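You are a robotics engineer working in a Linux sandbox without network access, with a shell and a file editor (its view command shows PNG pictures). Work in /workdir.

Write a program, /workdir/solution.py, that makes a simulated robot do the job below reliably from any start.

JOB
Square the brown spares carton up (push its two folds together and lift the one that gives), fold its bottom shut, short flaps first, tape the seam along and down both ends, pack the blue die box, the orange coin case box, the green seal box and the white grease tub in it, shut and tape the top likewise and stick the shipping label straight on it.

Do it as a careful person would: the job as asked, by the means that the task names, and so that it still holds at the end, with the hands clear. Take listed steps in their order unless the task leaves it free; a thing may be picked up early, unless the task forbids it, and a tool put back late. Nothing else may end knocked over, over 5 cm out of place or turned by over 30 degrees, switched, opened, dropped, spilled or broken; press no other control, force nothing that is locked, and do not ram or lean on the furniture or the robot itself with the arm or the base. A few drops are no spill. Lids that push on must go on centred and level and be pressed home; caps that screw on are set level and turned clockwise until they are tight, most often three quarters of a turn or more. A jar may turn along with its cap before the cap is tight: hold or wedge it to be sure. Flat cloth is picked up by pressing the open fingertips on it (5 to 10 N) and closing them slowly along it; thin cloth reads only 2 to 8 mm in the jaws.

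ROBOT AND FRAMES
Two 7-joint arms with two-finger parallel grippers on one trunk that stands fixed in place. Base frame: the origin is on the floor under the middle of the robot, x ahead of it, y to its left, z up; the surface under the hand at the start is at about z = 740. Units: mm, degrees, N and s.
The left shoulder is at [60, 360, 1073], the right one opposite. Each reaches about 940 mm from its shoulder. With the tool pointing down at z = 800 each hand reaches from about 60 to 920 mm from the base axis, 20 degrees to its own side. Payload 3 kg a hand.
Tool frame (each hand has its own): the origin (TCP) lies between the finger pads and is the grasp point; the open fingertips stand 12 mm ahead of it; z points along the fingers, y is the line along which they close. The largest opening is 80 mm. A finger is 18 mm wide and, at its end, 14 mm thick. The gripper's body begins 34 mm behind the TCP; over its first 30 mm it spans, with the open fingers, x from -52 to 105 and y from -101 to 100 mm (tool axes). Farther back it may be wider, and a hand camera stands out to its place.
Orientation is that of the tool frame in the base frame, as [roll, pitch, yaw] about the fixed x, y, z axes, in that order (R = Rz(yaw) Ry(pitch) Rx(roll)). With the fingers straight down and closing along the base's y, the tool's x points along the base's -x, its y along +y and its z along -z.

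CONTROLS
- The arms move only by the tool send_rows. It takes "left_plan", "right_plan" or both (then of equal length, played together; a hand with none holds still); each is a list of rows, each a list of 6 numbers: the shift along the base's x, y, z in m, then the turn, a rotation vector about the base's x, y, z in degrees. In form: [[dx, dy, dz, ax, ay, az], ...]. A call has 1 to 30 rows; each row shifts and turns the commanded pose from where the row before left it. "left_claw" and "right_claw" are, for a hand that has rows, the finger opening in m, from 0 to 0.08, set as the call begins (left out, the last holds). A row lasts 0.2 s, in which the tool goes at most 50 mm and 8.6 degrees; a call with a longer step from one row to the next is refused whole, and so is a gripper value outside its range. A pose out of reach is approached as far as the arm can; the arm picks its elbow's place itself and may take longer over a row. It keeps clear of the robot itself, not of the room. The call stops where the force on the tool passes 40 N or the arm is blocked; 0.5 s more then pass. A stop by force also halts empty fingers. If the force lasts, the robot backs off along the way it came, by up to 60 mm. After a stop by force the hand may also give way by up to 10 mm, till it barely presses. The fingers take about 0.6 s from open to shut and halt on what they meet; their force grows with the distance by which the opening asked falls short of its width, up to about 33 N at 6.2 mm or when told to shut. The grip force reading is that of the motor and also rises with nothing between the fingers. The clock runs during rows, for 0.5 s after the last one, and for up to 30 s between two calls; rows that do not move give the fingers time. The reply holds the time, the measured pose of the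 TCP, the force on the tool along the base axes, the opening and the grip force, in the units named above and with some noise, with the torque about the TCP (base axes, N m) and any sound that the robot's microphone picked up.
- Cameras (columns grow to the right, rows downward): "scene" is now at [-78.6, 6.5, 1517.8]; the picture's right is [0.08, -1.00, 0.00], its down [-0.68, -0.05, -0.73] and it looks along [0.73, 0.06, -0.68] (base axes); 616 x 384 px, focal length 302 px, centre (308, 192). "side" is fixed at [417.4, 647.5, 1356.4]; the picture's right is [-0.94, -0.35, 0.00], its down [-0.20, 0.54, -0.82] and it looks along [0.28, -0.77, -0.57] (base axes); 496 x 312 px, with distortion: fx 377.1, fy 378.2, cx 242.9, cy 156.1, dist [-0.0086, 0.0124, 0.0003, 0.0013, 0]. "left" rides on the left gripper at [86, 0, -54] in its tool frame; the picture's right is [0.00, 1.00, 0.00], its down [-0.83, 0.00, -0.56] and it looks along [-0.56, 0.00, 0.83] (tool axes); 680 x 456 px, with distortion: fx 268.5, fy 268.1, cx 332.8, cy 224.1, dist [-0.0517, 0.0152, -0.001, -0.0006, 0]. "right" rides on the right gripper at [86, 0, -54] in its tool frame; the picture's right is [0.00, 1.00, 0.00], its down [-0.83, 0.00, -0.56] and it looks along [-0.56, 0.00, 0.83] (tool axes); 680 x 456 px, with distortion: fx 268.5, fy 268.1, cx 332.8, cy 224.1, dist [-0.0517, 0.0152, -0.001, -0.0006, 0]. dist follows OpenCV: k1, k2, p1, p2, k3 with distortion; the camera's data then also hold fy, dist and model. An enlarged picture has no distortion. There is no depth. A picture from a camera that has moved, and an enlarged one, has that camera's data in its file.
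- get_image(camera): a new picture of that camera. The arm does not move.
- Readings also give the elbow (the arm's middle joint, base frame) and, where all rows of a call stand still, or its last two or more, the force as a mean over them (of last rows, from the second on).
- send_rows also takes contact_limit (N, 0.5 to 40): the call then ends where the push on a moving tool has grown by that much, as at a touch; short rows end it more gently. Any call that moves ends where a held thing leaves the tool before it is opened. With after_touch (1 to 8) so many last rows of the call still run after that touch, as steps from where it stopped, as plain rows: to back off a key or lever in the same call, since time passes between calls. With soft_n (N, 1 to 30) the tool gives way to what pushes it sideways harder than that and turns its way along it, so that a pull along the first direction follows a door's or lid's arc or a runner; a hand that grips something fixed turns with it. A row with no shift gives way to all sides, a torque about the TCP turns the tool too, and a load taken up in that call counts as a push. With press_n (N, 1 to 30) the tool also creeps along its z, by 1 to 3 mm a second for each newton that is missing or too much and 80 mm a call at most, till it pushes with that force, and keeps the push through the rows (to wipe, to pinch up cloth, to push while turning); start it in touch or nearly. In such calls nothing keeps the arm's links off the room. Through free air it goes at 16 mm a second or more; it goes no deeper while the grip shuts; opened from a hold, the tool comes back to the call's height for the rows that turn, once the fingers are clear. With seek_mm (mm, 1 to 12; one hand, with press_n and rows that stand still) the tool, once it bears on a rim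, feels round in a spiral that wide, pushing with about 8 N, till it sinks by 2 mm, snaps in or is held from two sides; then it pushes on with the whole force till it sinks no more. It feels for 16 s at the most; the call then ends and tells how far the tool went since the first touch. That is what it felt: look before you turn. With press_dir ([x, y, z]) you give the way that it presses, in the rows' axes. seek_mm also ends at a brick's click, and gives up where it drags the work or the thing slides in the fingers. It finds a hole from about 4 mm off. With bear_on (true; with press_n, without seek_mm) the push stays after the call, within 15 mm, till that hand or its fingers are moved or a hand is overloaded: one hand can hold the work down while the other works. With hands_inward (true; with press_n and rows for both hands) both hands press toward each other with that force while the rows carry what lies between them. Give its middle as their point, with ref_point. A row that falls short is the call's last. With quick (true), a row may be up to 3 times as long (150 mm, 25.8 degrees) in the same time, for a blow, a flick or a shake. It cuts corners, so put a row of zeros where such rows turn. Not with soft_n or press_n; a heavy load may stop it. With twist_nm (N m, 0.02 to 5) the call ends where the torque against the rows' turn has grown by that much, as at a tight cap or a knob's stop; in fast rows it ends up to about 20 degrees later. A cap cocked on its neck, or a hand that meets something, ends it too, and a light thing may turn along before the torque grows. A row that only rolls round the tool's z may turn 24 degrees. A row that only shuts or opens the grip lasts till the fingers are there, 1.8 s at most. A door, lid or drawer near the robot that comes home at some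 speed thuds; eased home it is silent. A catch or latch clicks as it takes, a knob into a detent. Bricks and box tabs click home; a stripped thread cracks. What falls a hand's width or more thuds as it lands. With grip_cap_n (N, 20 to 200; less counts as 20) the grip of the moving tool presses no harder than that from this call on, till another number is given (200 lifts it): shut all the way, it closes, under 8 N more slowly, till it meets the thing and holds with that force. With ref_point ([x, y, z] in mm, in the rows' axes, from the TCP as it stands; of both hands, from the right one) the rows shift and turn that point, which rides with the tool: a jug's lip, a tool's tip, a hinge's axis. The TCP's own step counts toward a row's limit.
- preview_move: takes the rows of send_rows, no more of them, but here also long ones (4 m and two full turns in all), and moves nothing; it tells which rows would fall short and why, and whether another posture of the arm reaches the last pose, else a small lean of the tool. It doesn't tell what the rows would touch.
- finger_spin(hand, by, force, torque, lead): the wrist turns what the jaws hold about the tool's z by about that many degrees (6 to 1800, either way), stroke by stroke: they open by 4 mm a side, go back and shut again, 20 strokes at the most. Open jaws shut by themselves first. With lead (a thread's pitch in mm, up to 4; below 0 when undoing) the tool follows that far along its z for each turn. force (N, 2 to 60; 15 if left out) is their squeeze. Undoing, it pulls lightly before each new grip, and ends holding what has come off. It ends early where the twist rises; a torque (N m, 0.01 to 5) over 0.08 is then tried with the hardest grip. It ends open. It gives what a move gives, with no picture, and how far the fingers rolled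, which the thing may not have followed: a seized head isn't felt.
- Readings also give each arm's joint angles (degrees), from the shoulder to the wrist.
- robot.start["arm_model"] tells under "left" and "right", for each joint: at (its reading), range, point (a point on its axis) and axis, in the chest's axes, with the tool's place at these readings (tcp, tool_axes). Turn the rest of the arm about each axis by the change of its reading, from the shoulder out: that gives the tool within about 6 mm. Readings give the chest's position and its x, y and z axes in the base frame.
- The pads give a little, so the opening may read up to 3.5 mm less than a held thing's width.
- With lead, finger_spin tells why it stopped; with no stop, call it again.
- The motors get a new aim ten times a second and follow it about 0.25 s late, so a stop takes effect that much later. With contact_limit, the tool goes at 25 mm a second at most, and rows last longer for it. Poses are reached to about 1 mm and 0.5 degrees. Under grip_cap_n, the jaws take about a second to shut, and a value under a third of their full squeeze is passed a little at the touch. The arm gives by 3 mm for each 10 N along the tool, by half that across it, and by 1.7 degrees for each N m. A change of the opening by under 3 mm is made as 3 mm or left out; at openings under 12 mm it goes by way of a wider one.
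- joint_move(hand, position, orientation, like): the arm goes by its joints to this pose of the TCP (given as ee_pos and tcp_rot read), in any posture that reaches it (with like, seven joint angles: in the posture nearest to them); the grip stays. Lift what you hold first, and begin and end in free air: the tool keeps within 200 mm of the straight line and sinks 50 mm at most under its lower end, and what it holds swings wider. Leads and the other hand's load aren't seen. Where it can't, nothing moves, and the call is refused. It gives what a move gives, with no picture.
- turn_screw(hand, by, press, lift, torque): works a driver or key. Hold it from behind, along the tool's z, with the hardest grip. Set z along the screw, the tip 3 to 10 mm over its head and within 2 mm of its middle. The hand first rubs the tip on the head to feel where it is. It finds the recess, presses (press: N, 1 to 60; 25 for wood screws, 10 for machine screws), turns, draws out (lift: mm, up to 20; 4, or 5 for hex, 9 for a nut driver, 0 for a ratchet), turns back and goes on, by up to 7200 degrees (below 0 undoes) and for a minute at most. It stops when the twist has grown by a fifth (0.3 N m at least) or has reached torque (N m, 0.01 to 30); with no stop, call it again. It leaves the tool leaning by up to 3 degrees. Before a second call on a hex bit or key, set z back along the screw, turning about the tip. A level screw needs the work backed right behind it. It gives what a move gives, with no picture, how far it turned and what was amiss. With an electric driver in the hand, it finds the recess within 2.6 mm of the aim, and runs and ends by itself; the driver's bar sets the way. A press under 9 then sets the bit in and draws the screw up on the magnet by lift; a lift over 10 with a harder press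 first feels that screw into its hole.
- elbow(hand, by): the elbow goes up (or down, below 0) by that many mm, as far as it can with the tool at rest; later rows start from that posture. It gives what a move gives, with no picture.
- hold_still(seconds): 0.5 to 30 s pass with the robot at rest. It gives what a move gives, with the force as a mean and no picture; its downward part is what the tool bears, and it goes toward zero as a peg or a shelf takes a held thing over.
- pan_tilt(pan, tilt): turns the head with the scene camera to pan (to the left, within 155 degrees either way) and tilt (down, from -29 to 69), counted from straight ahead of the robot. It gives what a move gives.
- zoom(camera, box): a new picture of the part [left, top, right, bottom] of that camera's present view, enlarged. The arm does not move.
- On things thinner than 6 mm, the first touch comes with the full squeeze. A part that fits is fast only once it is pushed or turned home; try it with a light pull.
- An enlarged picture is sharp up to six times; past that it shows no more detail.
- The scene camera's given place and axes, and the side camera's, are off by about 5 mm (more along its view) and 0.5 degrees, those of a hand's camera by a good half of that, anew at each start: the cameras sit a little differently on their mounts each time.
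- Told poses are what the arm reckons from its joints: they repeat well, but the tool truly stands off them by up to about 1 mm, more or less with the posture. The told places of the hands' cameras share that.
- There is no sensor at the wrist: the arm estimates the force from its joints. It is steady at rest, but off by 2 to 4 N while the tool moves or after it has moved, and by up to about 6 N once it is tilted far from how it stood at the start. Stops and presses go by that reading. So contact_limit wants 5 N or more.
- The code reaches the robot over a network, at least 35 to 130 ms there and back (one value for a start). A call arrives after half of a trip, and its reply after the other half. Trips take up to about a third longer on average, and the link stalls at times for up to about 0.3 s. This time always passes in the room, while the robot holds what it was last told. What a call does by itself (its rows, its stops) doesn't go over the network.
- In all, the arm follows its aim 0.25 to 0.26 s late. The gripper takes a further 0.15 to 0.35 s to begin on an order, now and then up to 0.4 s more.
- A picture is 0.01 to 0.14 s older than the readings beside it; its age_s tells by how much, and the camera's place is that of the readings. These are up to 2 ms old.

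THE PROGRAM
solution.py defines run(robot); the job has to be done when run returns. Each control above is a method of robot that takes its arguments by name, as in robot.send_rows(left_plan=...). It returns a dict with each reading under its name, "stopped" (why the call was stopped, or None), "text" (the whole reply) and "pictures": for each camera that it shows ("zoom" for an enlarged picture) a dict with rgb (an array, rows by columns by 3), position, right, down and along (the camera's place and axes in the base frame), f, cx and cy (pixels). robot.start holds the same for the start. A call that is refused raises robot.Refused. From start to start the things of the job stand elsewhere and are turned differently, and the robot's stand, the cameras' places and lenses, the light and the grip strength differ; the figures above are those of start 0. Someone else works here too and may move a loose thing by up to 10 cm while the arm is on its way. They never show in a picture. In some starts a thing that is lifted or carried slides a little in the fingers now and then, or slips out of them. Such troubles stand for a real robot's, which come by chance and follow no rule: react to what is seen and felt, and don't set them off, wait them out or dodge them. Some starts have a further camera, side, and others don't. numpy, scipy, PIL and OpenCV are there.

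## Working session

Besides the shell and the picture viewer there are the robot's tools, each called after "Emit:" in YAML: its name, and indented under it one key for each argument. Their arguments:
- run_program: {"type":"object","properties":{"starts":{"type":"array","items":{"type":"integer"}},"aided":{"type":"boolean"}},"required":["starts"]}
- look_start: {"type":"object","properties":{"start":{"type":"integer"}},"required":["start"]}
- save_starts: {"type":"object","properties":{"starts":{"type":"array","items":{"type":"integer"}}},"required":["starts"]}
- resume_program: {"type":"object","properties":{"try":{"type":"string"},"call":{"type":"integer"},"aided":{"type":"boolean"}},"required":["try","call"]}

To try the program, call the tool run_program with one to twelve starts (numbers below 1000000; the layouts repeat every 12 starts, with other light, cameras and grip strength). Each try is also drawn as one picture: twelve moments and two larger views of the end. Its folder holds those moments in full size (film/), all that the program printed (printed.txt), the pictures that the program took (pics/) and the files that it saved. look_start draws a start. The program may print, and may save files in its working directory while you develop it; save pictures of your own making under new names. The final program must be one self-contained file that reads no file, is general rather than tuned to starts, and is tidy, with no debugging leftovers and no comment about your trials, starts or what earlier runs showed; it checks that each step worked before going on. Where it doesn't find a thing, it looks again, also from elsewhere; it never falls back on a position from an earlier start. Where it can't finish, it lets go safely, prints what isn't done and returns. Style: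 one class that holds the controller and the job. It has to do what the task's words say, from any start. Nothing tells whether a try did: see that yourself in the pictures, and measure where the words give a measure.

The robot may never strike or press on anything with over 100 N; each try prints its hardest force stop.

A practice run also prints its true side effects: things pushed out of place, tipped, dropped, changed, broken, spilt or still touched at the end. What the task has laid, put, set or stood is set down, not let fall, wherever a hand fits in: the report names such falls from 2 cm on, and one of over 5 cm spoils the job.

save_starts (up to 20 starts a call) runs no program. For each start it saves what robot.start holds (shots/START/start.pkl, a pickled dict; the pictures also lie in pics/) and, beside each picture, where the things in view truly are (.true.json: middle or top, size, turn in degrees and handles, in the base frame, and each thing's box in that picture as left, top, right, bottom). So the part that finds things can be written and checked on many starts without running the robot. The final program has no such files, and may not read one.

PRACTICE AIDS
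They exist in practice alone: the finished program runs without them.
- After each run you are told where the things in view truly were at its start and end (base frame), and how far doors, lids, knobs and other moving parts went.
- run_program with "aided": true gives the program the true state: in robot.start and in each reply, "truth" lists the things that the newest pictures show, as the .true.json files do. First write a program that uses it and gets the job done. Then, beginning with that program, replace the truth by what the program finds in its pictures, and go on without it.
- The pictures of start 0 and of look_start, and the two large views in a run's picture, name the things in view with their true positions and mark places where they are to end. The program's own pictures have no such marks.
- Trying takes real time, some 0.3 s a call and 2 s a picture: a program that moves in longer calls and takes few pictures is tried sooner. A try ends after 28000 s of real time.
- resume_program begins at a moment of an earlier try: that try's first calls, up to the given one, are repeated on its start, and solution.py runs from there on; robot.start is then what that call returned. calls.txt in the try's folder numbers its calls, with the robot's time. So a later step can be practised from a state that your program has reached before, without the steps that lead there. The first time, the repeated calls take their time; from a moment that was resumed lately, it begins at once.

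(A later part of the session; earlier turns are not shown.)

```bash
cd /workdir/v2; cat c_eyes.py d_carton.py
```

```text
    # ------------------------------------------------------------------ eyes

    def look(self, hand):
        """A picture of a hand's camera: its place, and its colours as logarithms relative to the table's."""
        picture = self.call('get_image', camera=hand)['pictures'][hand]
        axes = np.column_stack([picture['right'], picture['down'], picture['along']])
        focal, centre = vec(picture['f'], picture.get('fy', picture['f'])), vec(picture['cx'], picture['cy'])
        lens = np.array([[focal[0], 0, centre[0]], [0, focal[1], centre[1]], [0, 0, 1]])
        rgb = cv2.undistort(np.asarray(picture['rgb'], np.float32), lens, vec(*picture.get('dist', [0] * 5)))
        logs = np.log(cv2.GaussianBlur(rgb, (0, 0), 0.7) + 6)
        tones = logs[..., 0] - logs[..., 1], logs[..., 2] - logs[..., 1], logs.mean(axis=2)
        view = SimpleNamespace(origin=picture['position'] + axes @ self.mount[hand], axes=axes, focal=focal,
                               centre=centre, rgb=rgb, light=tones[2], hand=self.pose(hand))
        point, rotation = view.hand
        gap = self.opening(hand) / 2
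        finger = np.vstack([block((-11, 11), (gap - 1, gap + 16), (12,)), block((-13, 13), (gap + 2, gap + 28), (-34,))])
        parts = [finger, finger * (1, -1, 1), block((-22, 22), (-100, 100), (-33, -40))]
        view.open = silhouette(view, [part @ rotation.T + point for part in parts]) == 0
        grid = block(range(600, 950, 8), range(-650, 450, 8), (TABLE,))
        values = np.column_stack([sample(view, tone, grid) for tone in tones])
        grey = values[np.abs(values[:, :2] - self.table_tone[hand][:2]).max(axis=1) < 0.16]
        if len(grey) > 300:
            self.table_tone[hand] = np.median(grey, axis=0)
        view.red, view.blue, view.light = (tone - np.float32(base) for tone, base in zip(tones, self.table_tone[hand]))
        return view

    def calibrate(self, hand, view):
        """Finds how the camera sits on its mount, from the outlines of the black pads of the open fingers."""
        point, rotation = view.hand
        slopes = [cv2.Sobel(cv2.GaussianBlur(view.light, (0, 0), 1), -1, *order) / 8 for order in ((1, 0), (0, 1))]
        outline = np.array([(9, 0.5, 9.2), (9, 9.8, 9.2), (9, 9.8, -5.8), (-9, 9.8, -5.8), (-9, 1, -5.8)])
        outline[:, 1] += self.opening(hand) / 2
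        expected, found, reach = [], [], 40
        for side in (1, -1):
            corners = project(view, outline * (1, side, 1) @ rotation.T + point)
            votes = 0
            for first, last in zip(corners, corners[1:]):
                outward = side * unit(last - first)[::-1] * (1, -1)
                contrast = np.clip(slopes[0] * outward[0] + slopes[1] * outward[1], -0.12, 0.12).astype(np.float32)
                for pixel in np.linspace(first, last, 14)[1:-1]:
                    votes = votes + cv2.getRectSubPix(contrast, (2 * reach + 1,) * 2, tuple(map(float, pixel)))
            peak = np.unravel_index(np.argmax(cv2.GaussianBlur(votes, (0, 0), 0.8)), votes.shape)
            expected.append(corners.mean(axis=0) - view.centre)
            found.append(expected[-1] + peak[::-1] - reach)
        depth = (rotation @ outline.mean(axis=0) + point - view.origin) @ view.axes[:, 2]
        true_depth = depth * (expected[0] - expected[1])[0] / (found[0] - found[1])[0]
        aside = (np.mean(expected, axis=0) * depth - np.mean(found, axis=0) * true_depth) / view.focal
        offset = vec(*aside, depth - true_depth)
        if abs((found[0] - found[1])[1]) > 6 or np.abs(offset).max() > 15:
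            return None
        self.mount[hand] = offset
        return offset

    @staticmethod
    def edge_in(view):
        """Where the table's front edge passes the work place, or None."""
        xs, ys = np.arange(440, 700.0), np.arange(WORK_Y - 500, WORK_Y + 200, 10.0)
        grid = block(xs, ys, (TABLE,)).reshape(len(xs), len(ys), 3)
        table = cv2.blur(np.nan_to_num(sample(view, evidence(view, 'table'), grid)), (1, 15))
        step = table[16:] - table[:-16]

        def strength(row, slope):
            rows = np.clip(row + np.round(slope * (ys - WORK_Y)).astype(int), 0, len(step) - 1)
            return step[rows, range(len(ys))].mean()

        best, row = max((strength(row, slope), row) for row in range(len(step)) for slope in np.linspace(-0.1, 0.1, 21))
        return xs[row + 8] if best > 0.6 else None

    @staticmethod
    def search(views, seeds, materials, shape, yaws, least, within, scatter=0):
        """Fits the shape to the materials, on a patch of the material seeds: (grade, x, y, yaw), grade 0 if none."""
        maps = [filled(np.maximum(filled(evidence(view, seeds), seeds in GOODS), evidence(view, *materials))) * view.open
                for view in views]
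        middles = [part.mean(axis=0) for part in shape]
        offsets = block((0, -scatter, scatter), (0, -scatter, scatter), (0,)) if scatter else [np.zeros(3)]
        points = [point for point in blobs(views[0], evidence(views[0], seeds), TABLE + middles[0][2], least) if within(point)]
        results = [(0, 0, 0, 0)]
        for point in points[:3]:
            starts = [(*(point + offset - turn(Z, yaw) @ middle)[:2], yaw) for yaw in yaws for middle in middles for offset in offsets]
            start = max(starts, key=lambda start: covered(views, maps, placed(shape, *start)))
            values, grade = fit(views, maps, lambda *place: placed(shape, *place), start, (8, 8, 8))
            parts = placed(shape, *values)
            if (covered(views, [evidence(view, seeds) > 0 for view in views], parts) > 40
                    and all(covered(views, maps, [part]) > 40 for part in parts)):
                results.append((grade, *values))
        return max(results)

    def find(self, what, hand, spots, finder):
        """Looks down from each of the spots in turn (None: from where the hand is) till finder has a result."""
        for spot in spots:
            if spot is not None:
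                self.swing(hand, spot, 180, claw=80)
            result = finder(self.look(hand))
            if result is not None:
                return result
        raise RuntimeError(f'cannot find the {what}')

    def survey(self):
        """Calibrates the hands' cameras and finds the table's edge, the label, the carton and the goods."""
        spots = {hand: [vec(650 + dx, WORK_Y + 280 * side + dy, TABLE + 320 + dz)
                        for dx, dy, dz in ((0, 0, 0), (60, -90 * side, -20), (-50, 70 * side, 30), (70, 90 * side, -40))]
                 for hand, side in HANDS.items()}
        self.move({hand: [(at_height(self.aim[hand][0], TABLE + 320), None), (spots[hand][0], DOWN)] for hand in HANDS},
                  claws=dict.fromkeys(HANDS, 80), rest=2)
        for hand in HANDS:
            spots[hand][0] = None
            self.find('pads of the fingers', hand, spots[hand], lambda view: self.calibrate(hand, view))
        self.edge = self.find('edge of the table', 'right', spots['right'], self.edge_in)
        self.see_flat(spots['right'])
        self.carton_block = 75, (376, 252, 12)
        self.overview = self.look('left')
        self.label = self.find('label', 'left', spots['left'], self.label_in)
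        for colour in GOODS:
            self.see_goods(colour, spots['left'])

    def on_table(self, point):
        return self.edge - 10 < point[0] < self.edge + 420

    def see_flat(self, spots):
        def finder(view):
            grade, *place = self.search([view], 'card', ['card'], FLAT, range(-150, -29, 10), 20000, self.on_table)
            return place if grade > 0.85 else None

        x, y, self.yaw = self.find('flat carton', 'right', spots, finder)
        self.mid = vec(x, y, TABLE)

    def label_in(self, view):
        """The point on the label's middle line where its stiff end begins, and the way that it points."""
        grade, x, y, yaw = self.search([view], 'white', ['white'], label(LABEL_HEIGHT), range(-60, 61, 15), 3000,
                                       lambda point: self.on_table(point) and -200 < point[1] < 450)
        way = heading(wrap(yaw, 180))
        return (vec(x, y, LABEL_HEIGHT) - LABEL_FOLD * way, way) if grade > 0.8 else None

    def watch(self, height):
        """Takes both hands to either side of the carton, above height, and returns their views."""
        self.home(*HANDS, claw=80, then={hand: at_height(self.mid + vec(-20, 185 * side, 0), height + 85)
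                                         for hand, side in HANDS.items()})
        self.views = [self.look(hand) for hand in HANDS]
        return self.views

    def see_carton(self, views, shape, extras=(), steps=()):
        """Fits shape(*extras) to the card in the views; on success moves mid and yaw and returns the extras."""
        maps = [filled(evidence(view, 'card', 'tape')) * view.open for view in views]
        for dx, dy, turned in ((0, 0, 0), (0, 70, 25), (0, -70, -25), (70, 0, -25), (-70, 0, 25), (0, 0, 60), (0, 0, -60)):
            start = self.mid[0] + dx, self.mid[1] + dy, self.yaw + turned, *extras
            values, grade = fit(views, maps, lambda x, y, yaw, *more: placed(shape(*more), x, y, yaw), start, (12, 12, 5, *steps))
            self.last = grade
            if grade > 0.8:
                self.mid, self.yaw = vec(*values[:2], TABLE), self.yaw + wrap(values[2] - self.yaw, 180)
                return list(values[3:])
        return None

    def see_standing(self, rim, short=0, long=0):
        """Measures the standing carton and returns the angles of its long flaps; it must be as expected."""
        for lift in (0, 70):
            views = self.watch(rim + FLAP * cos(short if abs(long) > 45 else 0) + lift)
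            if long == 90:
                angles = self.see_carton(views, lambda: standing(rim, 90, 90, 90))
            else:
                angles = self.see_carton(views, lambda *angles: standing(rim, short, *angles), (long, long, 0), (8, 8, 6))
            if angles is not None:
                self.flaps = angles[:2]
                return self.flaps
        raise RuntimeError('the carton does not stand as it should')

    def handle_in_hand(self):
        """Measures how far the gun has pivoted and slid along the fingers; False if its handle is not where it should be.

        A handle that has pivoted right up to the camera darkens the top of the picture, the farther the closer it is.
        """
        view = self.look('right')
        point, rotation = view.hand
        middle = np.log(view.rgb[:340, int(view.centre[0]) - 20:int(view.centre[0]) + 20, 0].mean(axis=1) + 6)
        dark_rows = np.argmax(middle[6:] - middle[:-6]) + 3
        if dark_rows > 150 and middle[dark_rows + 2] - middle[:dark_rows - 3].mean() > 0.8:
            self.gun_droop, self.gun_shift[2] = np.interp(dark_rows, [170, 295], [13.2, 18.2]), 1.5
            return True
        slope = np.gradient(cv2.GaussianBlur(view.rgb[..., 0] - view.rgb[..., 1], (0, 0), 1), axis=1)
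        rows, edges = np.linspace(10, 280, 46), []
        for side in (1, -1):
            sharpness = np.sqrt(np.maximum(side * slope, 0))
            ends = view.centre[0] - side * vec(135, 75)
            for reach, step in ((95, 1.5), (2, 0.2)):
                options = ends + block(span(-reach, reach, step), span(-reach, reach, step) * 0.6, (0,))[:, :2]
                columns = np.linspace(*options.T, len(rows)).T
                scores = map_coordinates(sharpness, [np.broadcast_to(rows, columns.shape), columns], order=1).mean(axis=1)
                ends = options[np.argmax(scores)]
            edges.append(ends)
        rays = [view.axes @ np.append((vec(column, row) - view.centre) / view.focal, 1)
                for column, row in zip(np.mean(edges, axis=0), rows[[0, -1]])]
        depths = HANDLE_WIDTH * view.focal[0] / (edges[1] - edges[0])
        x, _, z = ((view.origin + rays * depths[:, None] - point) @ rotation).T
        line = np.polyfit(x, z, 1)
        droop, depth = -np.degrees(np.arctan(line[0])), line[1] + 13.5
        sound = -10 < droop < 20 and abs(depth) < 14
        self.gun_droop, self.gun_shift[2] = (droop, depth) if sound else (15, 0)
        return sound
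    # ------------------------------------------------------------------ squaring

    def drag_flat(self):
        """Slides the flat carton under two fingertips to where both hands can work on it."""
        target = vec(self.edge + WORK_INSET, WORK_Y - 10, TABLE)

        def over(share, turned, height):
            yaw = self.yaw + (-90 - self.yaw) * turned
            point = self.mid + (target - self.mid) * share + 100 * heading(yaw) + height * Z
            return point, turn(Z, yaw + 90) @ DOWN

        self.go('right', over(0, 0, 70), (*over(0, 0, 30), 20), (*over(0, 0, 20), 4), claw=80, rest=1)
        self.go('right', over(0.7, 0.3, 20), over(1, 1, 20), step=12, spin=3, rest=1)
        self.shift('right', 200 * Z)
        self.mid, self.yaw = target, -90

    def open_flat(self):
        """Pushes the folds together, lifts the right one and leans the tube over so that it stays square."""
        mid, u, v = self.mid, self.along, self.across
        hinge = mid + u * LENGTH / 2 + BOARD * Z
        upright = turn(v, 14) @ turn(Z, self.yaw + 90) @ DOWN

        def lifter(angle, push=0.0, sink=0.0):
            fold = hinge + WIDTH * (u * cos(angle) + Z * sin(angle))
            fold = fold - push * unit(fold - hinge + LENGTH * u) + Z * (np.interp(angle, [90, 130], [2, 5]) - sink)
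            return fold - upright @ vec(0, -40, 12), upright

        def stop(angle, push):
            lean = np.interp(angle, [15, 60], [2.5, 27])
            rotation = turn(v, -lean) @ turn(Z, self.yaw) @ DOWN
            give = max(0.0, 75 * (cos(77) / sin(77) - cos(angle) / sin(angle)))
            point = mid - u * (LENGTH / 2 - push + give) - rotation @ vec(-9, 0, 9)
            return at_height(point, TABLE + 0.8 + 12 * cos(lean) + 8 * sin(lean)), rotation

        clear = {'left': stop(2, -10), 'right': lifter(2, -10)}
        if not self.move({hand: [(p + 120 * Z, r), (p + 40 * Z, r), (p + 16 * Z, r, 12), (p, r, 2.5)]
                          for hand, (p, r) in clear.items()}, claws={'left': 0, 'right': 80}):
            return
        self.move({'left': [stop(2, 8)], 'right': [lifter(2, 8)]}, step=2, rest=1)
        angles = (8, 15, 25, 45, 60, 70, 80, 90, 100)
        pushes = np.interp(angles, [8, 15, 25, 45, 80], [8, 7, 5, 3, 2])
        self.move({'left': [stop(a, push) for a, push in zip(angles, pushes)],
                   'right': [lifter(a, push, np.interp(a, [45, 90], [0, 6])) for a, push in zip(angles, pushes)]},
                  step=6, spin=3)
        point = self.aim['left'][0]
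        self.go('left', (point - 30 * u + 5 * Z, None, 10), (point - 190 * u + 170 * Z - 60 * v, None))
        self.go('right', *[(*lifter(a, 0, np.interp(a, [100, 130], [6, 4])), 12 if a < 127 else 3)
                           for a in (110, 118, 126, 133)], rest=18)
        self.go('right', *[(*lifter(a), 14) for a in range(125, 70, -10)], (lifter(75)[0] + 30 * u + 60 * Z, None))

    # ------------------------------------------------------------------ turning the carton

    def carry_between_hands(self, poses, outward, apart=25):
        """Shuts both hands on the carton at the first poses, follows the others, sets it down and lets go."""
        def near(hand, gap, height=0):
            point, rotation = poses[hand][0]
            return point + gap * outward[hand][0] + height * Z, rotation

        self.move({hand: [near(hand, apart + 25, 170), near(hand, apart + 5, 20), (*near(hand, apart), 15)]
                   for hand in HANDS}, claws=dict.fromkeys(HANDS, 44))
        self.move({hand: [near(hand, 0)] for hand in HANDS}, step=4, rest=1)
        self.move({hand: poses[hand][1:] for hand in HANDS}, step=15, spin=6, rest=1)
        paths = {}
        for hand in HANDS:
            point, out = self.aim[hand][0], outward[hand][1]
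            paths[hand] = [(point + 12 * out, None, 4), (point + 55 * out + 30 * Z, None, 25),
                           (point + 80 * out + 220 * Z, None)]
        self.move(paths)

    def stand_up(self):
        """Turns the lying tube by a quarter so that the flaps that faced the robot are on top."""
        u, v = self.along, self.across
        half_height, half_depth = WIDTH / 2 + BOARD, HEIGHT / 2 + FLAP
        centre = self.mid + half_height * Z
        target = vec(self.edge + WORK_INSET + 10, WORK_Y, TABLE)
        poses, outward = {}, {}
        for hand, side in HANDS.items():
            out = -side * u
            rotation = frame(-out * cos(15) + v * sin(15), -v)
            point = self.mid + 110 * Z + out * (LENGTH / 2 + BOARD - 5) - rotation @ vec(8, 0, 12)
            poses[hand], outward[hand] = [(point, rotation)], (out, out)
            for angle in (0, 10, 20, 30, 45, 60, 70, 80, 90):
                swing = turn(-u, angle)
                middle = at_height(centre + (target - centre) * angle / 90,
                                   TABLE + half_height * cos(angle) + half_depth * sin(angle) + 12)
                poses[hand].append((middle + swing @ (point - centre), swing @ rotation))
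            poses[hand].append((poses[hand][-1][0] - 13 * Z, None, 3))
        self.carry_between_hands(poses, outward)
        self.mid = target

    def swing_round(self):
        """Pinches the near long flap and turns the carton on the table till its seam points at the robot."""
        target = vec(self.edge + WORK_INSET, WORK_Y, TABLE)
        rotation = frame(-Z, self.along)
        pinch = at_height(self.mid - self.across * (WIDTH + BOARD) / 2, RIM_INVERTED + FLAP - 14)
        self.go('right', (pinch + 70 * Z, rotation), (pinch, None, 15), claw=50)
        self.grip('right', 0, grip_cap_n=200)
        path = []
        for share in np.linspace(0, 1, 7)[1:]:
            swing = turn(Z, (WORK_YAW - self.yaw) * share)
            path.append((self.mid + (target - self.mid) * share + swing @ (pinch - self.mid), swing @ rotation))
        self.go('right', *path, step=14, spin=6, rest=1)
        self.grip('right', 40)
        self.shift('right', 70 * Z)
        self.mid, self.yaw = target, WORK_YAW

    def turn_over(self):
        """Lifts the carton by its long walls and turns it end over end onto its taped bottom."""
        top, grip_height = RIM_INVERTED + BOARD, TABLE + 112
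        centre = at_height(self.mid, (TABLE + top) / 2)
        target = vec(self.edge + WORK_INSET, WORK_Y, centre[2])
        poses, outward = {}, {}
        for hand, side in HANDS.items():
            out = side * self.across
            touch = at_height(self.mid, grip_height) + out * (WIDTH / 2 + BOARD - 5)

            def held(angle, lift):
                dip = np.interp(angle, [0, 90, 180], [8, 0, -18])
                rotation = frame(-out * cos(dip) - Z * sin(dip), -Z)
                point = touch - rotation[:, 2] * 12 + out * 8 * abs(sin(dip))
                swing = turn(Z, (WORK_YAW - self.yaw) * angle / 180) @ turn(self.across, angle)
                rise = (LENGTH / 2 + BOARD) * sin(angle) + (centre[2] - TABLE) * (abs(cos(angle)) - 1) + lift
                return centre + (target - centre) * angle / 180 + rise * Z + swing @ (point - centre), swing @ rotation

            poses[hand] = [held(0, 0), *[held(angle, 14) for angle in range(0, 181, 15)], (*held(180, -1), 3)]
            outward[hand] = out, side * heading(WORK_YAW + 90)
        self.carry_between_hands(poses, outward)
        self.mid, self.yaw = at_height(target, TABLE), WORK_YAW

    # ------------------------------------------------------------------ flaps

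    def on_flap(self, hinge, inward, angle, radius, rotation, corners, gap):
        """The pose in which the nearest of the fingertip's corners (tool axes) touches a flap.

        The flap stands on hinge and leans inward by angle. The tip lies radius from the hinge and gap from the
        flap's inner face: outside the flap if gap is positive.
        """
        up = inward * sin(angle) + Z * cos(angle)
        normal = np.sign(gap) * (Z * sin(angle) - inward * cos(angle))
        corners = np.array(corners, float) @ rotation.T
        tip = corners.mean(axis=0)
        return hinge + up * radius + normal * (abs(gap) + tip @ normal - (corners @ normal).min()) - tip, rotation

    def fold_short_flaps(self, rim):
        """Bends both short flaps far in with one finger each, so that they spring back to level."""
        def press(hand, angle, back=0.0):
            side = HANDS[hand]
            inward = side * self.along
            tilt, lean = (np.interp(angle, [60, 140], [25, 14]), 0) if hand == 'left' else (np.interp(angle, [30, 110], [-8, 0]), 18)
            rotation = turn(self.along, lean) @ frame(inward * sin(tilt) - Z * cos(tilt), side * self.across)
            hinge = at_height(self.mid - inward * LENGTH / 2, rim - BOARD) + self.across * lean
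            finger = np.sign(rotation[:, 1] @ inward)
            corners = [(x, finger * y, 13) for x in (-8, 8) for y in (40, 54)]
            radius = np.interp(angle, [0, 90, 135], [52, 45, 34])
            return self.on_flap(hinge, inward, angle, radius, rotation, corners, BOARD + back)

        ready = {hand: press(hand, 0, 16) for hand in HANDS}
        self.move({hand: [(p + 70 * Z, r), (p, r, 20)] for hand, (p, r) in ready.items()},
                  claws=dict.fromkeys(HANDS, 80))
        self.move({hand: [press(hand, angle) for angle in span(0, 165, 11)] for hand in HANDS}, step=6, rest=22)
        self.move({hand: [*[(*press(hand, angle), 10) for angle in span(140, 70, 18)],
                          (press(hand, 70)[0] + 110 * Z, None)] for hand in HANDS})

    def on_long_flap(self, hand, rim, angle, tilt, gap, radius=48, ahead=0):
        inward = -HANDS[hand] * self.across
        rotation = frame(inward * sin(tilt) - Z * cos(tilt), -inward * cos(tilt) - Z * sin(tilt))
        hinge = at_height(self.mid - inward * WIDTH / 2 + ahead * self.along, rim)
        return self.on_flap(hinge, inward, angle, radius, rotation, [(-9, 0, 12), (9, 0, 12)], gap)

    def spread_long_flaps(self):
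        """Bends both long flaps outward till they stay out of the way of a hand in the carton."""
        def press(hand, angle, back=0.0):
            return self.on_long_flap(hand, RIM_UPRIGHT, angle, 20, -0.1 - back, 54)

        ready = {hand: press(hand, 0, 16) for hand in HANDS}
        self.move({hand: [(p + 70 * Z, r), (p, r, 15)] for hand, (p, r) in ready.items()},
                  claws=dict.fromkeys(HANDS, 60))
        self.move({hand: [press(hand, angle) for angle in span(0, -130, 11)] for hand in HANDS}, step=7, rest=15)
        self.move({hand: [*[(*press(hand, angle), 12) for angle in span(-115, -60, 18)],
                          (press(hand, -60)[0] + 110 * Z, None)] for hand in HANDS})

    def fold_long_flaps(self, rim):
        """Brings both long flaps down onto the short ones and leaves the left hand holding them; False if they jam."""
        def press(hand, angle, back=0.0):
            tilt = np.interp(angle, [-80, -10], [70, 25])
            return self.on_long_flap(hand, rim, angle, tilt, BOARD + back, ahead=50 if hand == 'right' else 20)

        paths, start = {}, min(*self.flaps, 0)
        for hand, side in HANDS.items():
            point, rotation = press(hand, start, 22)
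            aside = point + side * self.across * (50 if start < -20 else 0)
            paths[hand] = [(aside + 90 * Z, rotation), (aside, None, 25), (point, None, 12)]
        self.move(paths, claws=dict.fromkeys(HANDS, 60))
        self.move({hand: [press(hand, angle) for angle in span(start, 0, 10)] for hand in HANDS}, step=6)
        if not self.move({hand: [press(hand, angle) for angle in (10, 20, 30, 40)] for hand in HANDS}, step=4, contact_limit=18):
            self.move({hand: [press(hand, 0, 12)] for hand in HANDS}, step=6)
            return False
        self.move({hand: [press(hand, angle) for angle in span(50, 92, 11)] for hand in HANDS}, step=6, rest=10)
        self.go('left', *[(*press('left', angle), 10) for angle in (75, 60, 45, 30)],
                (press('left', 30)[0] + 60 * Z + 30 * self.across, None))
        self.hold_seam(rim)
        return True

    def hold_seam(self, rim):
        """Folds the left flap again with one finger of the left hand, whose other finger takes over the right flap."""
        rotation = frame(sin(20) * self.along - cos(20) * Z, -self.along)
        hinge = at_height(self.mid + self.across * WIDTH / 2 - 90 * self.along, rim)

        def press(angle, back=0.0):
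            corners = [(x, y, 12) for x in (-9, 9) for y in (25, 39)]
            point, _ = self.on_flap(hinge, -self.across, angle, WIDTH / 2 - 32, rotation, corners, BOARD + back)
            return point - Z * np.interp(angle, [45, 90], [0, 6.5]), rotation

        self.go('left', (press(20, 10)[0] + 70 * Z + 50 * self.across, rotation), (press(20, 10)[0] + 50 * Z, None),
                (*press(20, 10), 12), claw=50)
        self.need(self.go('left', *[press(angle) for angle in span(20, 90, 10)], step=4, rest=1), 'the long flaps do not go down')
        self.go('right', (self.aim['right'][0] + 12 * Z, None, 6), (self.aim['right'][0] + 90 * Z - 90 * self.across, None))
        self.seam_held = True
```

```bash
cd /workdir/v2; cat f_goods.py
```

```text
    # ------------------------------------------------------------------ goods

    def goods_in(self, views, colour, within):
        """One of the goods on the table: its point, yaw and size, or None. From two views it may lie on any side."""
        length, width, height = GOODS[colour]
        if colour == 'red':
            sizes = [GOODS[colour]] * 3
            fits = [self.search(views, colour, [colour], LID, [0], 500, within)]
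            if len(views) > 1 and fits[0][0] < 0.8:
                fits = [(0,)] + [self.search(views, colour, [colour, 'white'], tub, range(-180, 180, 20), 100, within, 16)
                                 for tub in TUBS]
        else:
            sizes = [(length, width, height), (length, height, width), (width, height, length)]
            fits = [self.search(views, colour, [colour, 'white'], box(size), range(-90, 90, 20), 300, within, 18)
                    for size in sizes[:1 if len(views) == 1 else 3]]
        index = np.argmax([grade + 0.02 * (index == 0) for index, (grade, *_) in enumerate(fits)])
        grade, *place = fits[index]
        self.last = [f[0] for f in fits]
        if grade > (0.72 if len(views) == 1 else 0.5):
            return SimpleNamespace(point=at_height(place, TABLE), yaw=place[2], size=sizes[index], flat=index == 0,
                                   round=colour == 'red')
        return None

    def see_goods(self, colour, spots=None, hand='left'):
        """Finds one of the goods, near where it was last if it has been seen before."""
        last, views = self.goods.get(colour), []

        def within(point):
            near = np.linalg.norm((point - last.point)[:2]) < 130 * (len(views) + 0.2) if last else point[1] < 420
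            return self.on_table(point) and near and point[1] > -300

        def finder(view):
            views.insert(0, view)
            upright = self.goods_in([view], colour, within) if last is None or last.flat else None
            return upright or (self.goods_in(views[:2], colour, within) if len(views) > 1 else None)

        if spots is None:
            above = vec(min(last.point[0] - 30, 690), last.point[1], TABLE + 230)
            spots = [None, above + vec(0, 60 * HANDS[hand], 0), above + vec(-40, -60 * HANDS[hand], 20), above + vec(-60, 90, 80)]
        self.goods[colour] = self.find(NAMES[colour], hand, spots, finder)
        return self.goods[colour]

    def obstacles(self, but=None):
        """The feeder, the leaflet, the carton and the other goods, as blocks on the table."""
        fold, way = self.label
        things = [SimpleNamespace(point=at_height(fold + 34 * way, TABLE), yaw=bearing(way), size=(146, 122, 76)),
                  SimpleNamespace(point=vec(self.edge + 520, -180, TABLE), yaw=0, size=(200, 600, 270))]
        if self.carton_block:
            offset, size = self.carton_block
            things.append(SimpleNamespace(point=self.mid + offset * self.along, yaw=self.yaw, size=size))
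        return things + [thing for colour, thing in self.goods.items() if colour != but]

    def has_room(self, colour, point, camera, tilt, opening=80, roll=0):
        points = np.vstack([HAND, fingers(opening)]) @ tilted(camera, tilt, roll).T + point
        return not hits(points, self.obstacles(colour), 4) and points[:, 2].min() > TABLE + 1

    def make_way(self, hand):
        """Draws the other hand aside, unless it is there already."""
        other, = set(HANDS) - {hand}
        if HANDS[other] * self.aim[other][0][1] < 380:
            self.rise(other, TABLE + 200)
            self.swing(other, vec(600, 460 * HANDS[other], TABLE + 300), 180)

    def hover(self, hand, colour, plan):
        """Goes above the pose that plan makes of one of the goods, till a new look leaves that pose unchanged."""
        pose = plan(self.goods[colour])
        for _ in range(4):
            if pose is None:
                break
            old_pose, old = pose, self.goods[colour]
            self.make_way(hand)
            self.rise(hand, TABLE + 150)
            self.swing(hand, at_height(pose.point, max(pose.point[2] + 85, TABLE + 150)), pose.camera, pose.tilt, pose.roll, claw=80)
            self.go(hand, (pose.point + 85 * Z, None), rest=1)
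            new = self.see_goods(colour, hand=hand)
            turned = 0 if new.round else wrap(new.yaw - old.yaw, 180)
            if np.linalg.norm(new.point - old.point) < 4 and abs(turned) < 4 and new.size == old.size:
                pose.point, pose.camera = pose.point + new.point - old.point, pose.camera + turned
            else:
                pose = plan(new)
            if pose and np.linalg.norm(pose.point - old_pose.point) < 25 and abs(pose.camera - old_pose.camera) < 25:
                self.swing(hand, pose.point + 85 * Z, pose.camera, pose.tilt, pose.roll)
                return pose
        return None

    def pick(self, hand, colour, plan):
        """Takes one of the goods by the grasp that plan makes of it, and returns that grasp.

        Returns None, with the hand empty and raised, if there is no grasp or it has failed.
        """
        grasp = self.hover(hand, colour, plan)
        if grasp is None:
            return None
        self.go(hand, (grasp.point + 42 * Z, None, 20), claw=grasp.opening)
        self.go(hand, (grasp.point, None, 5), contact_limit=12, rest=1)
        slack = 14 if self.goods[colour].round else 5
        if np.linalg.norm(self.pose(hand)[0] - grasp.point) < 6 and abs(self.grip(hand, 0, grip_cap_n=200) - grasp.width) < slack:
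            self.load, self.dropped = (hand, colour), False
            return grasp
        self.grip(hand, 80)
        self.rise(hand, TABLE + 150)
        self.see_goods(colour, hand=hand)
        return None

    def rise(self, hand, z):
        point = self.aim[hand][0]
        return point[2] >= z or self.go(hand, (point + min(20, z - point[2]) * Z, None, 10), (at_height(point, z), None))

    def lower(self, hand, point):
        """Lowers what the hand holds till it rests; returns False if it has met something well above point."""
        for limit in (7, 11):
            slow = at_height(point, min(point[2] + 16, self.aim[hand][0][2]))
            self.go(hand, (slow, None, 5), (point - 4 * Z, None, 3), contact_limit=limit, rest=1)
            if self.dropped or self.pose(hand)[0][2] < point[2] + 12:
                return True
        return False

    def release(self, hand):
        self.grip(hand, min(80, max(self.opening(hand) + 15, 52)))
        self.load = None

    def lost(self, hand, colour):
        """Whether what the hand held has slipped out; if so, it is taken to lie below the hand."""
        if self.opening(hand) > 20 and not self.dropped:
            return False
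        self.load, self.dropped = None, False
        self.goods[colour].point, self.goods[colour].flat = at_height(self.pose(hand)[0], TABLE), False
        self.grip(hand, 80)
        return True

    def wish(self, hand, colour):
        """Where the left hand parks one of the goods, and where the right hand passes it on."""
        return vec(self.edge + 85, PARKING[colour] if hand == 'left' else 90, TABLE)

    def free_places(self, colour, wish):
        """Places on the bare table with room for one of the goods, nearest to wish first."""
        bare = evidence(self.overview, 'table')
        others = self.obstacles(colour)
        places = block(self.edge + vec(85, 60, 120, 150, 175), np.arange(60, 620, 10), (TABLE,))
        for place in sorted(places, key=lambda p: np.linalg.norm((p - wish) * (1.5, 1, 0))):
            area = cloud((-42, 42), (-38, 38), (1, 1)) + place
            clutter = place[1] > 380 and np.mean(sample(self.overview, bare, area) < 0) > 0.3
            if (wish[1] < PARKING_FROM or place[1] >= PARKING_FROM) and not clutter and not hits(area, others, 0):
                yield place

    def parking_grasp(self, hand, colour, thing, wish):
        """The easiest way for a hand to take one of the goods and to put it near wish, lying and turned for packing."""
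        length, width, height = thing.size
        tip_over = 60 * (height > LYING)
        square = WORK_YAW - 90 if not PACKING[colour][0] else WORK_YAW
        if thing.round:
            grips = [(0, camera, width, 0) for camera in range(-60, 405, 15)]
        else:
            grips = [(abs(skew) + 25 * (side % 2), thing.yaw + 90 * side + skew, thing.size[1 - side % 2], square + 90 * side)
                     for side in range(-3, 7) for skew in (0, -18, 18) if side % 2 == 0 or length < 72 and not skew]
        options = [(cost + 1.2 * tilt + 0.15 * abs(camera - 190), camera, tilt, across, ending)
                   for cost, camera, across, ending in grips for tilt in (0, 15, 30, 45) if tilt - tip_over > -35]
        places = None
        for _, camera, tilt, across, ending in sorted(options):
            point = thing.point + max(height - 16, 17.5 + 3 * (tilt > 0)) * Z
            opening = min(80, across + 28)
            if not (self.reaches(hand, point, camera, tilt) and self.has_room(colour, point, camera, tilt, opening)):
                continue
            places = places or list(itertools.islice(self.free_places(colour, wish), 60))[::4]
            endings = [camera, 180, 90, 0, 360] if thing.round else sorted(ending + 180 * np.arange(-4, 4), key=lambda e: abs(e - camera))
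            for place, end in itertools.product(places, endings):
                goal, lean = at_height(place, point[2] - tip_over / 4), tilt - tip_over
                if self.reaches(hand, goal, end, lean) and self.has_room(colour, goal, end, lean, min(80, across + 14)):
                    return SimpleNamespace(point=point, camera=camera, tilt=tilt, roll=0, width=across, opening=opening,
                                           goal=goal, end=end, lean=lean)
        return None

    def sliding_touch(self, hand, colour, thing):
        """A way to slide one of the goods under the shut fingertips to where it can be gripped."""
        length, width, height = thing.size
        others = self.obstacles(colour)
        outline = drum(0, 0, 24, (1,)) if thing.round else cloud((-length / 2, length / 2), (-width / 2, width / 2), (1, 1))
        outline = outline @ turn(Z, thing.yaw).T + thing.point
        postures = sorted(itertools.product(range(-45, 405, 15), (0, 15, -15, 30, -28, 45, 58), (0, -15, 15, -28, 28)),
                          key=lambda p: 0.15 * abs(p[0] - 190) + abs(p[1]) + abs(p[2]))
        directions = 180, 155, 205, 168, 192, 130, 230, 105, 255, 270, 90
        for (near_end, stretch), distance, direction in itertools.product(((False, 708), (True, 717)), (70, 100, 45, 150), directions):
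            offset = distance * heading(direction)
            moved = SimpleNamespace(**{**vars(thing), 'point': thing.point + offset})
            if (moved.point[0] < self.edge + 50 or any(hits(outline + offset * share, others, -2) for share in (0.4, 0.7))
                    or hits(outline + offset, others, 3)
                    or not any(self.parking_grasp(other, colour, moved, self.wish(other, colour)) for other in HANDS)):
                continue
            spot = -5 * heading(direction)
            if near_end:
                inset = np.multiply(thing.size, 0.5) - 11
                spot = turn(Z, thing.yaw) @ (inset * heading(direction - thing.yaw))
            for camera, tilt, roll in postures:
                tips = block((-9, 9), (-14, 14), (12,)) @ tilted(camera, tilt, roll).T
                lowest = tips[tips[:, 2] < tips[:, 2].min() + 0.1].mean(axis=0)
                point = thing.point + spot + (height - 3) * Z - lowest
                if all(self.reaches(hand, p, camera, tilt, roll, stretch) and self.has_room(colour, p, camera, tilt, 0, roll)
                       for p in (point, point + offset / 2, point + offset)):
                    return SimpleNamespace(point=point, camera=camera, tilt=tilt, roll=roll, offset=offset)
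        return None

    def slide_goods(self, hand, colour):
        """Draws one of the goods out of a tight spot; returns False if this hand has no way to."""
        if self.sliding_touch(hand, colour, self.goods[colour]) is None:
            return False
        touch = self.hover(hand, colour, lambda thing: self.sliding_touch(hand, colour, thing))
        if touch:
            self.go(hand, (touch.point + 40 * Z, None, 20), (touch.point + 10 * Z, None, 10), claw=0)
            if self.go(hand, (touch.point, None, 2), (touch.point + touch.offset, None, 6), rest=1):
                self.goods[colour].point = self.goods[colour].point + touch.offset
            self.rise(hand, TABLE + 150)
            self.grip(hand, 80)
            self.see_goods(colour, hand=hand)
        return True

    def carry_height(self, colour, grasp):
        """The least lift at which the hand and its load pass over everything on the way."""
        load = cloud((-45, 45), (-45, 45), (0, 0))
        for lift in (30, 58, 95):
            for share in np.linspace(0, 1, 14):
                point = grasp.point + (grasp.goal - grasp.point) * share + lift * Z
                camera = grasp.camera + (grasp.end - grasp.camera) * share
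                points = np.vstack([HAND @ tilted(camera, grasp.tilt).T + point, load + at_height(point, TABLE + lift - 8)])
                if hits(points, self.obstacles(colour), 6):
                    break
            else:
                break
        return lift

    def shift_goods(self, hand, colour, wish):
        """Stands one of the goods near wish; returns False if this hand has no way to take it."""
        def plan(thing):
            return self.parking_grasp(hand, colour, thing, wish)

        if plan(self.goods[colour]) is None:
            return False
        grasp = self.pick(hand, colour, plan)
        if grasp:
            lift = self.carry_height(colour, grasp) * Z
            if self.rise(hand, (grasp.point + lift)[2]) or not self.dropped:
                self.swing(hand, at_height(grasp.goal, grasp.point[2]) + lift, grasp.end, grasp.lean, step=35)
            if not self.lost(hand, colour):
                self.lower(hand, grasp.goal)
                self.release(hand)
                self.goods[colour].point = at_height(grasp.goal, TABLE)
            self.go(hand, (self.aim[hand][0] + 30 * Z, None, 15), (at_height(self.aim[hand][0], TABLE + 150), None), rest=2)
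            self.see_goods(colour, hand=hand)
        return True

    def clear_goods(self):
        """Stands the goods in a row on the left, out of the way of the hands that work on the carton."""
        def carry(hand, colour):
            return self.shift_goods(hand, colour, self.wish(hand, colour))

        for _ in range(18):
            waiting = sorted((colour for colour, thing in self.goods.items() if thing.point[1] < PARKING_FROM - 15),
                             key=lambda colour: -self.goods[colour].point[1])
            if not waiting:
                return
            for means, hand in itertools.product((carry, self.slide_goods), HANDS):
                if any(means(hand, colour) for colour in waiting if hand == 'left' or self.goods[colour].point[1] < 60):
                    break
            else:
                raise RuntimeError('neither hand can take the ' + NAMES[waiting[0]])
        raise RuntimeError('the goods cannot be moved aside')

    def packing_grasp(self, colour, thing):
        """The grasp that packing needs, with the camera on the right, or None if the thing does not allow it."""
        long_side, tilt, _, off, depth, _ = PACKING[colour]
        ideal = 270 + WORK_YAW
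        camera = ideal if thing.round else ideal + wrap(thing.yaw + 90 * long_side - ideal, 180)
        point = thing.point + (thing.size[2] - depth) * Z + off * heading(camera)
        ready = thing.size[2] < LYING and (thing.point - self.mid) @ self.across > 300
        if ready and self.reaches('left', point, camera, tilt) and self.has_room(colour, point, camera, tilt):
            return SimpleNamespace(point=point, camera=camera, tilt=tilt, roll=0, width=thing.size[0 if long_side else 1], opening=80)

    def in_carton(self, colour):
        """Where one of the goods lies in the carton (along the seam, to the left of it), or None.

        Glare can wash a colour out, so there is a second look from another side.
        """
        z = FLOOR + self.packed_height.get(PACKING[colour][5], 0) + GOODS[colour][2]
        for ahead, aside in ((0, 25), (-45, 85)):
            spot = at_height(self.mid + ahead * self.along + aside * self.across, RIM_UPRIGHT + FLAP + 70)
            self.go('left', (spot, tilted(270 + self.yaw, PACKING[colour][1])), claw=80, rest=2)
            view = self.look('left')
            for point in blobs(view, evidence(view, colour), z, 250):
                u, v = (point - self.mid) @ self.along, (point - self.mid) @ self.across
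                if abs(u) < LENGTH / 2 - 10 and abs(v) < WIDTH / 2:
                    return u, v
        return None

    def pack_one(self, colour):
        """Lays one of the goods in its place in the carton; returns whether it is in there.

        If its way down is blocked, it is put back on the table once, for another look at the carton. A thing that
        has been let go inside counts as packed even if its colour doesn't show, as that of an upturned tub doesn't.
        """
        _, tilt, slot, off, depth, below = PACKING[colour]
        if self.packing_grasp(colour, self.goods[colour]) is None:
            self.need(self.shift_goods('left', colour, vec(self.edge + 85, 400, TABLE)), 'cannot take the ' + NAMES[colour])
            return False
        grasp = self.pick('left', colour, lambda thing: self.packing_grasp(colour, thing))
        if grasp is None:
            return False
        height = self.goods[colour].size[2]
        goal = at_height(self.mid + (slot - off) * self.across, FLOOR + self.packed_height.get(below, 0) + height - depth)
        level, rotation = RIM_UPRIGHT + FLAP + 30, tilted(270 + self.yaw, tilt)
        way = [(grasp.point + 65 * Z, self.aim['left'][1]), (at_height(self.mid + 230 * self.across, level), rotation),
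               (at_height(goal, level), rotation)]
        self.go('left', (grasp.point + 20 * Z, None, 10), *way, step=35, rest=1)
        laid = not self.lost('left', colour)
        if laid:
            self.go('left', (at_height(goal, level - 35), None, 15))
            if not self.lower('left', goal) and colour not in self.blocked:
                self.blocked.add(colour)
                self.go('left', (*way[2], 12), *way[1::-1], step=35, rest=1)
                laid = False
                if not self.lost('left', colour):
                    self.lower('left', grasp.point)
            self.release('left')
            self.go('left', (at_height(self.aim['left'][0], level - 40), None, 12))
        self.go('left', (at_height(self.aim['left'][0], level + 40), None))
        place = self.in_carton(colour) or ((0, slot) if laid else None)
        self.go('left', (at_height(self.mid + 355 * self.across, level + 40), None))
        if place is None:
            self.see_goods(colour)
            return False
        self.packed_height[colour] = height if np.hypot(place[0], place[1] - slot) < 35 else 0
        del self.goods[colour]
        return True

    def pack(self):
        """Packs the goods one by one, and measures the carton anew whenever one has not gone straight in."""
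        for colour in PACKING:
            for _ in range(8):
                if self.pack_one(colour):
                    break
                self.see_standing(RIM_UPRIGHT, 0, min(self.flaps))
            else:
                raise RuntimeError(f'the {NAMES[colour]} does not get into the carton')
        self.see_standing(RIM_UPRIGHT, 0, min(self.flaps))
```

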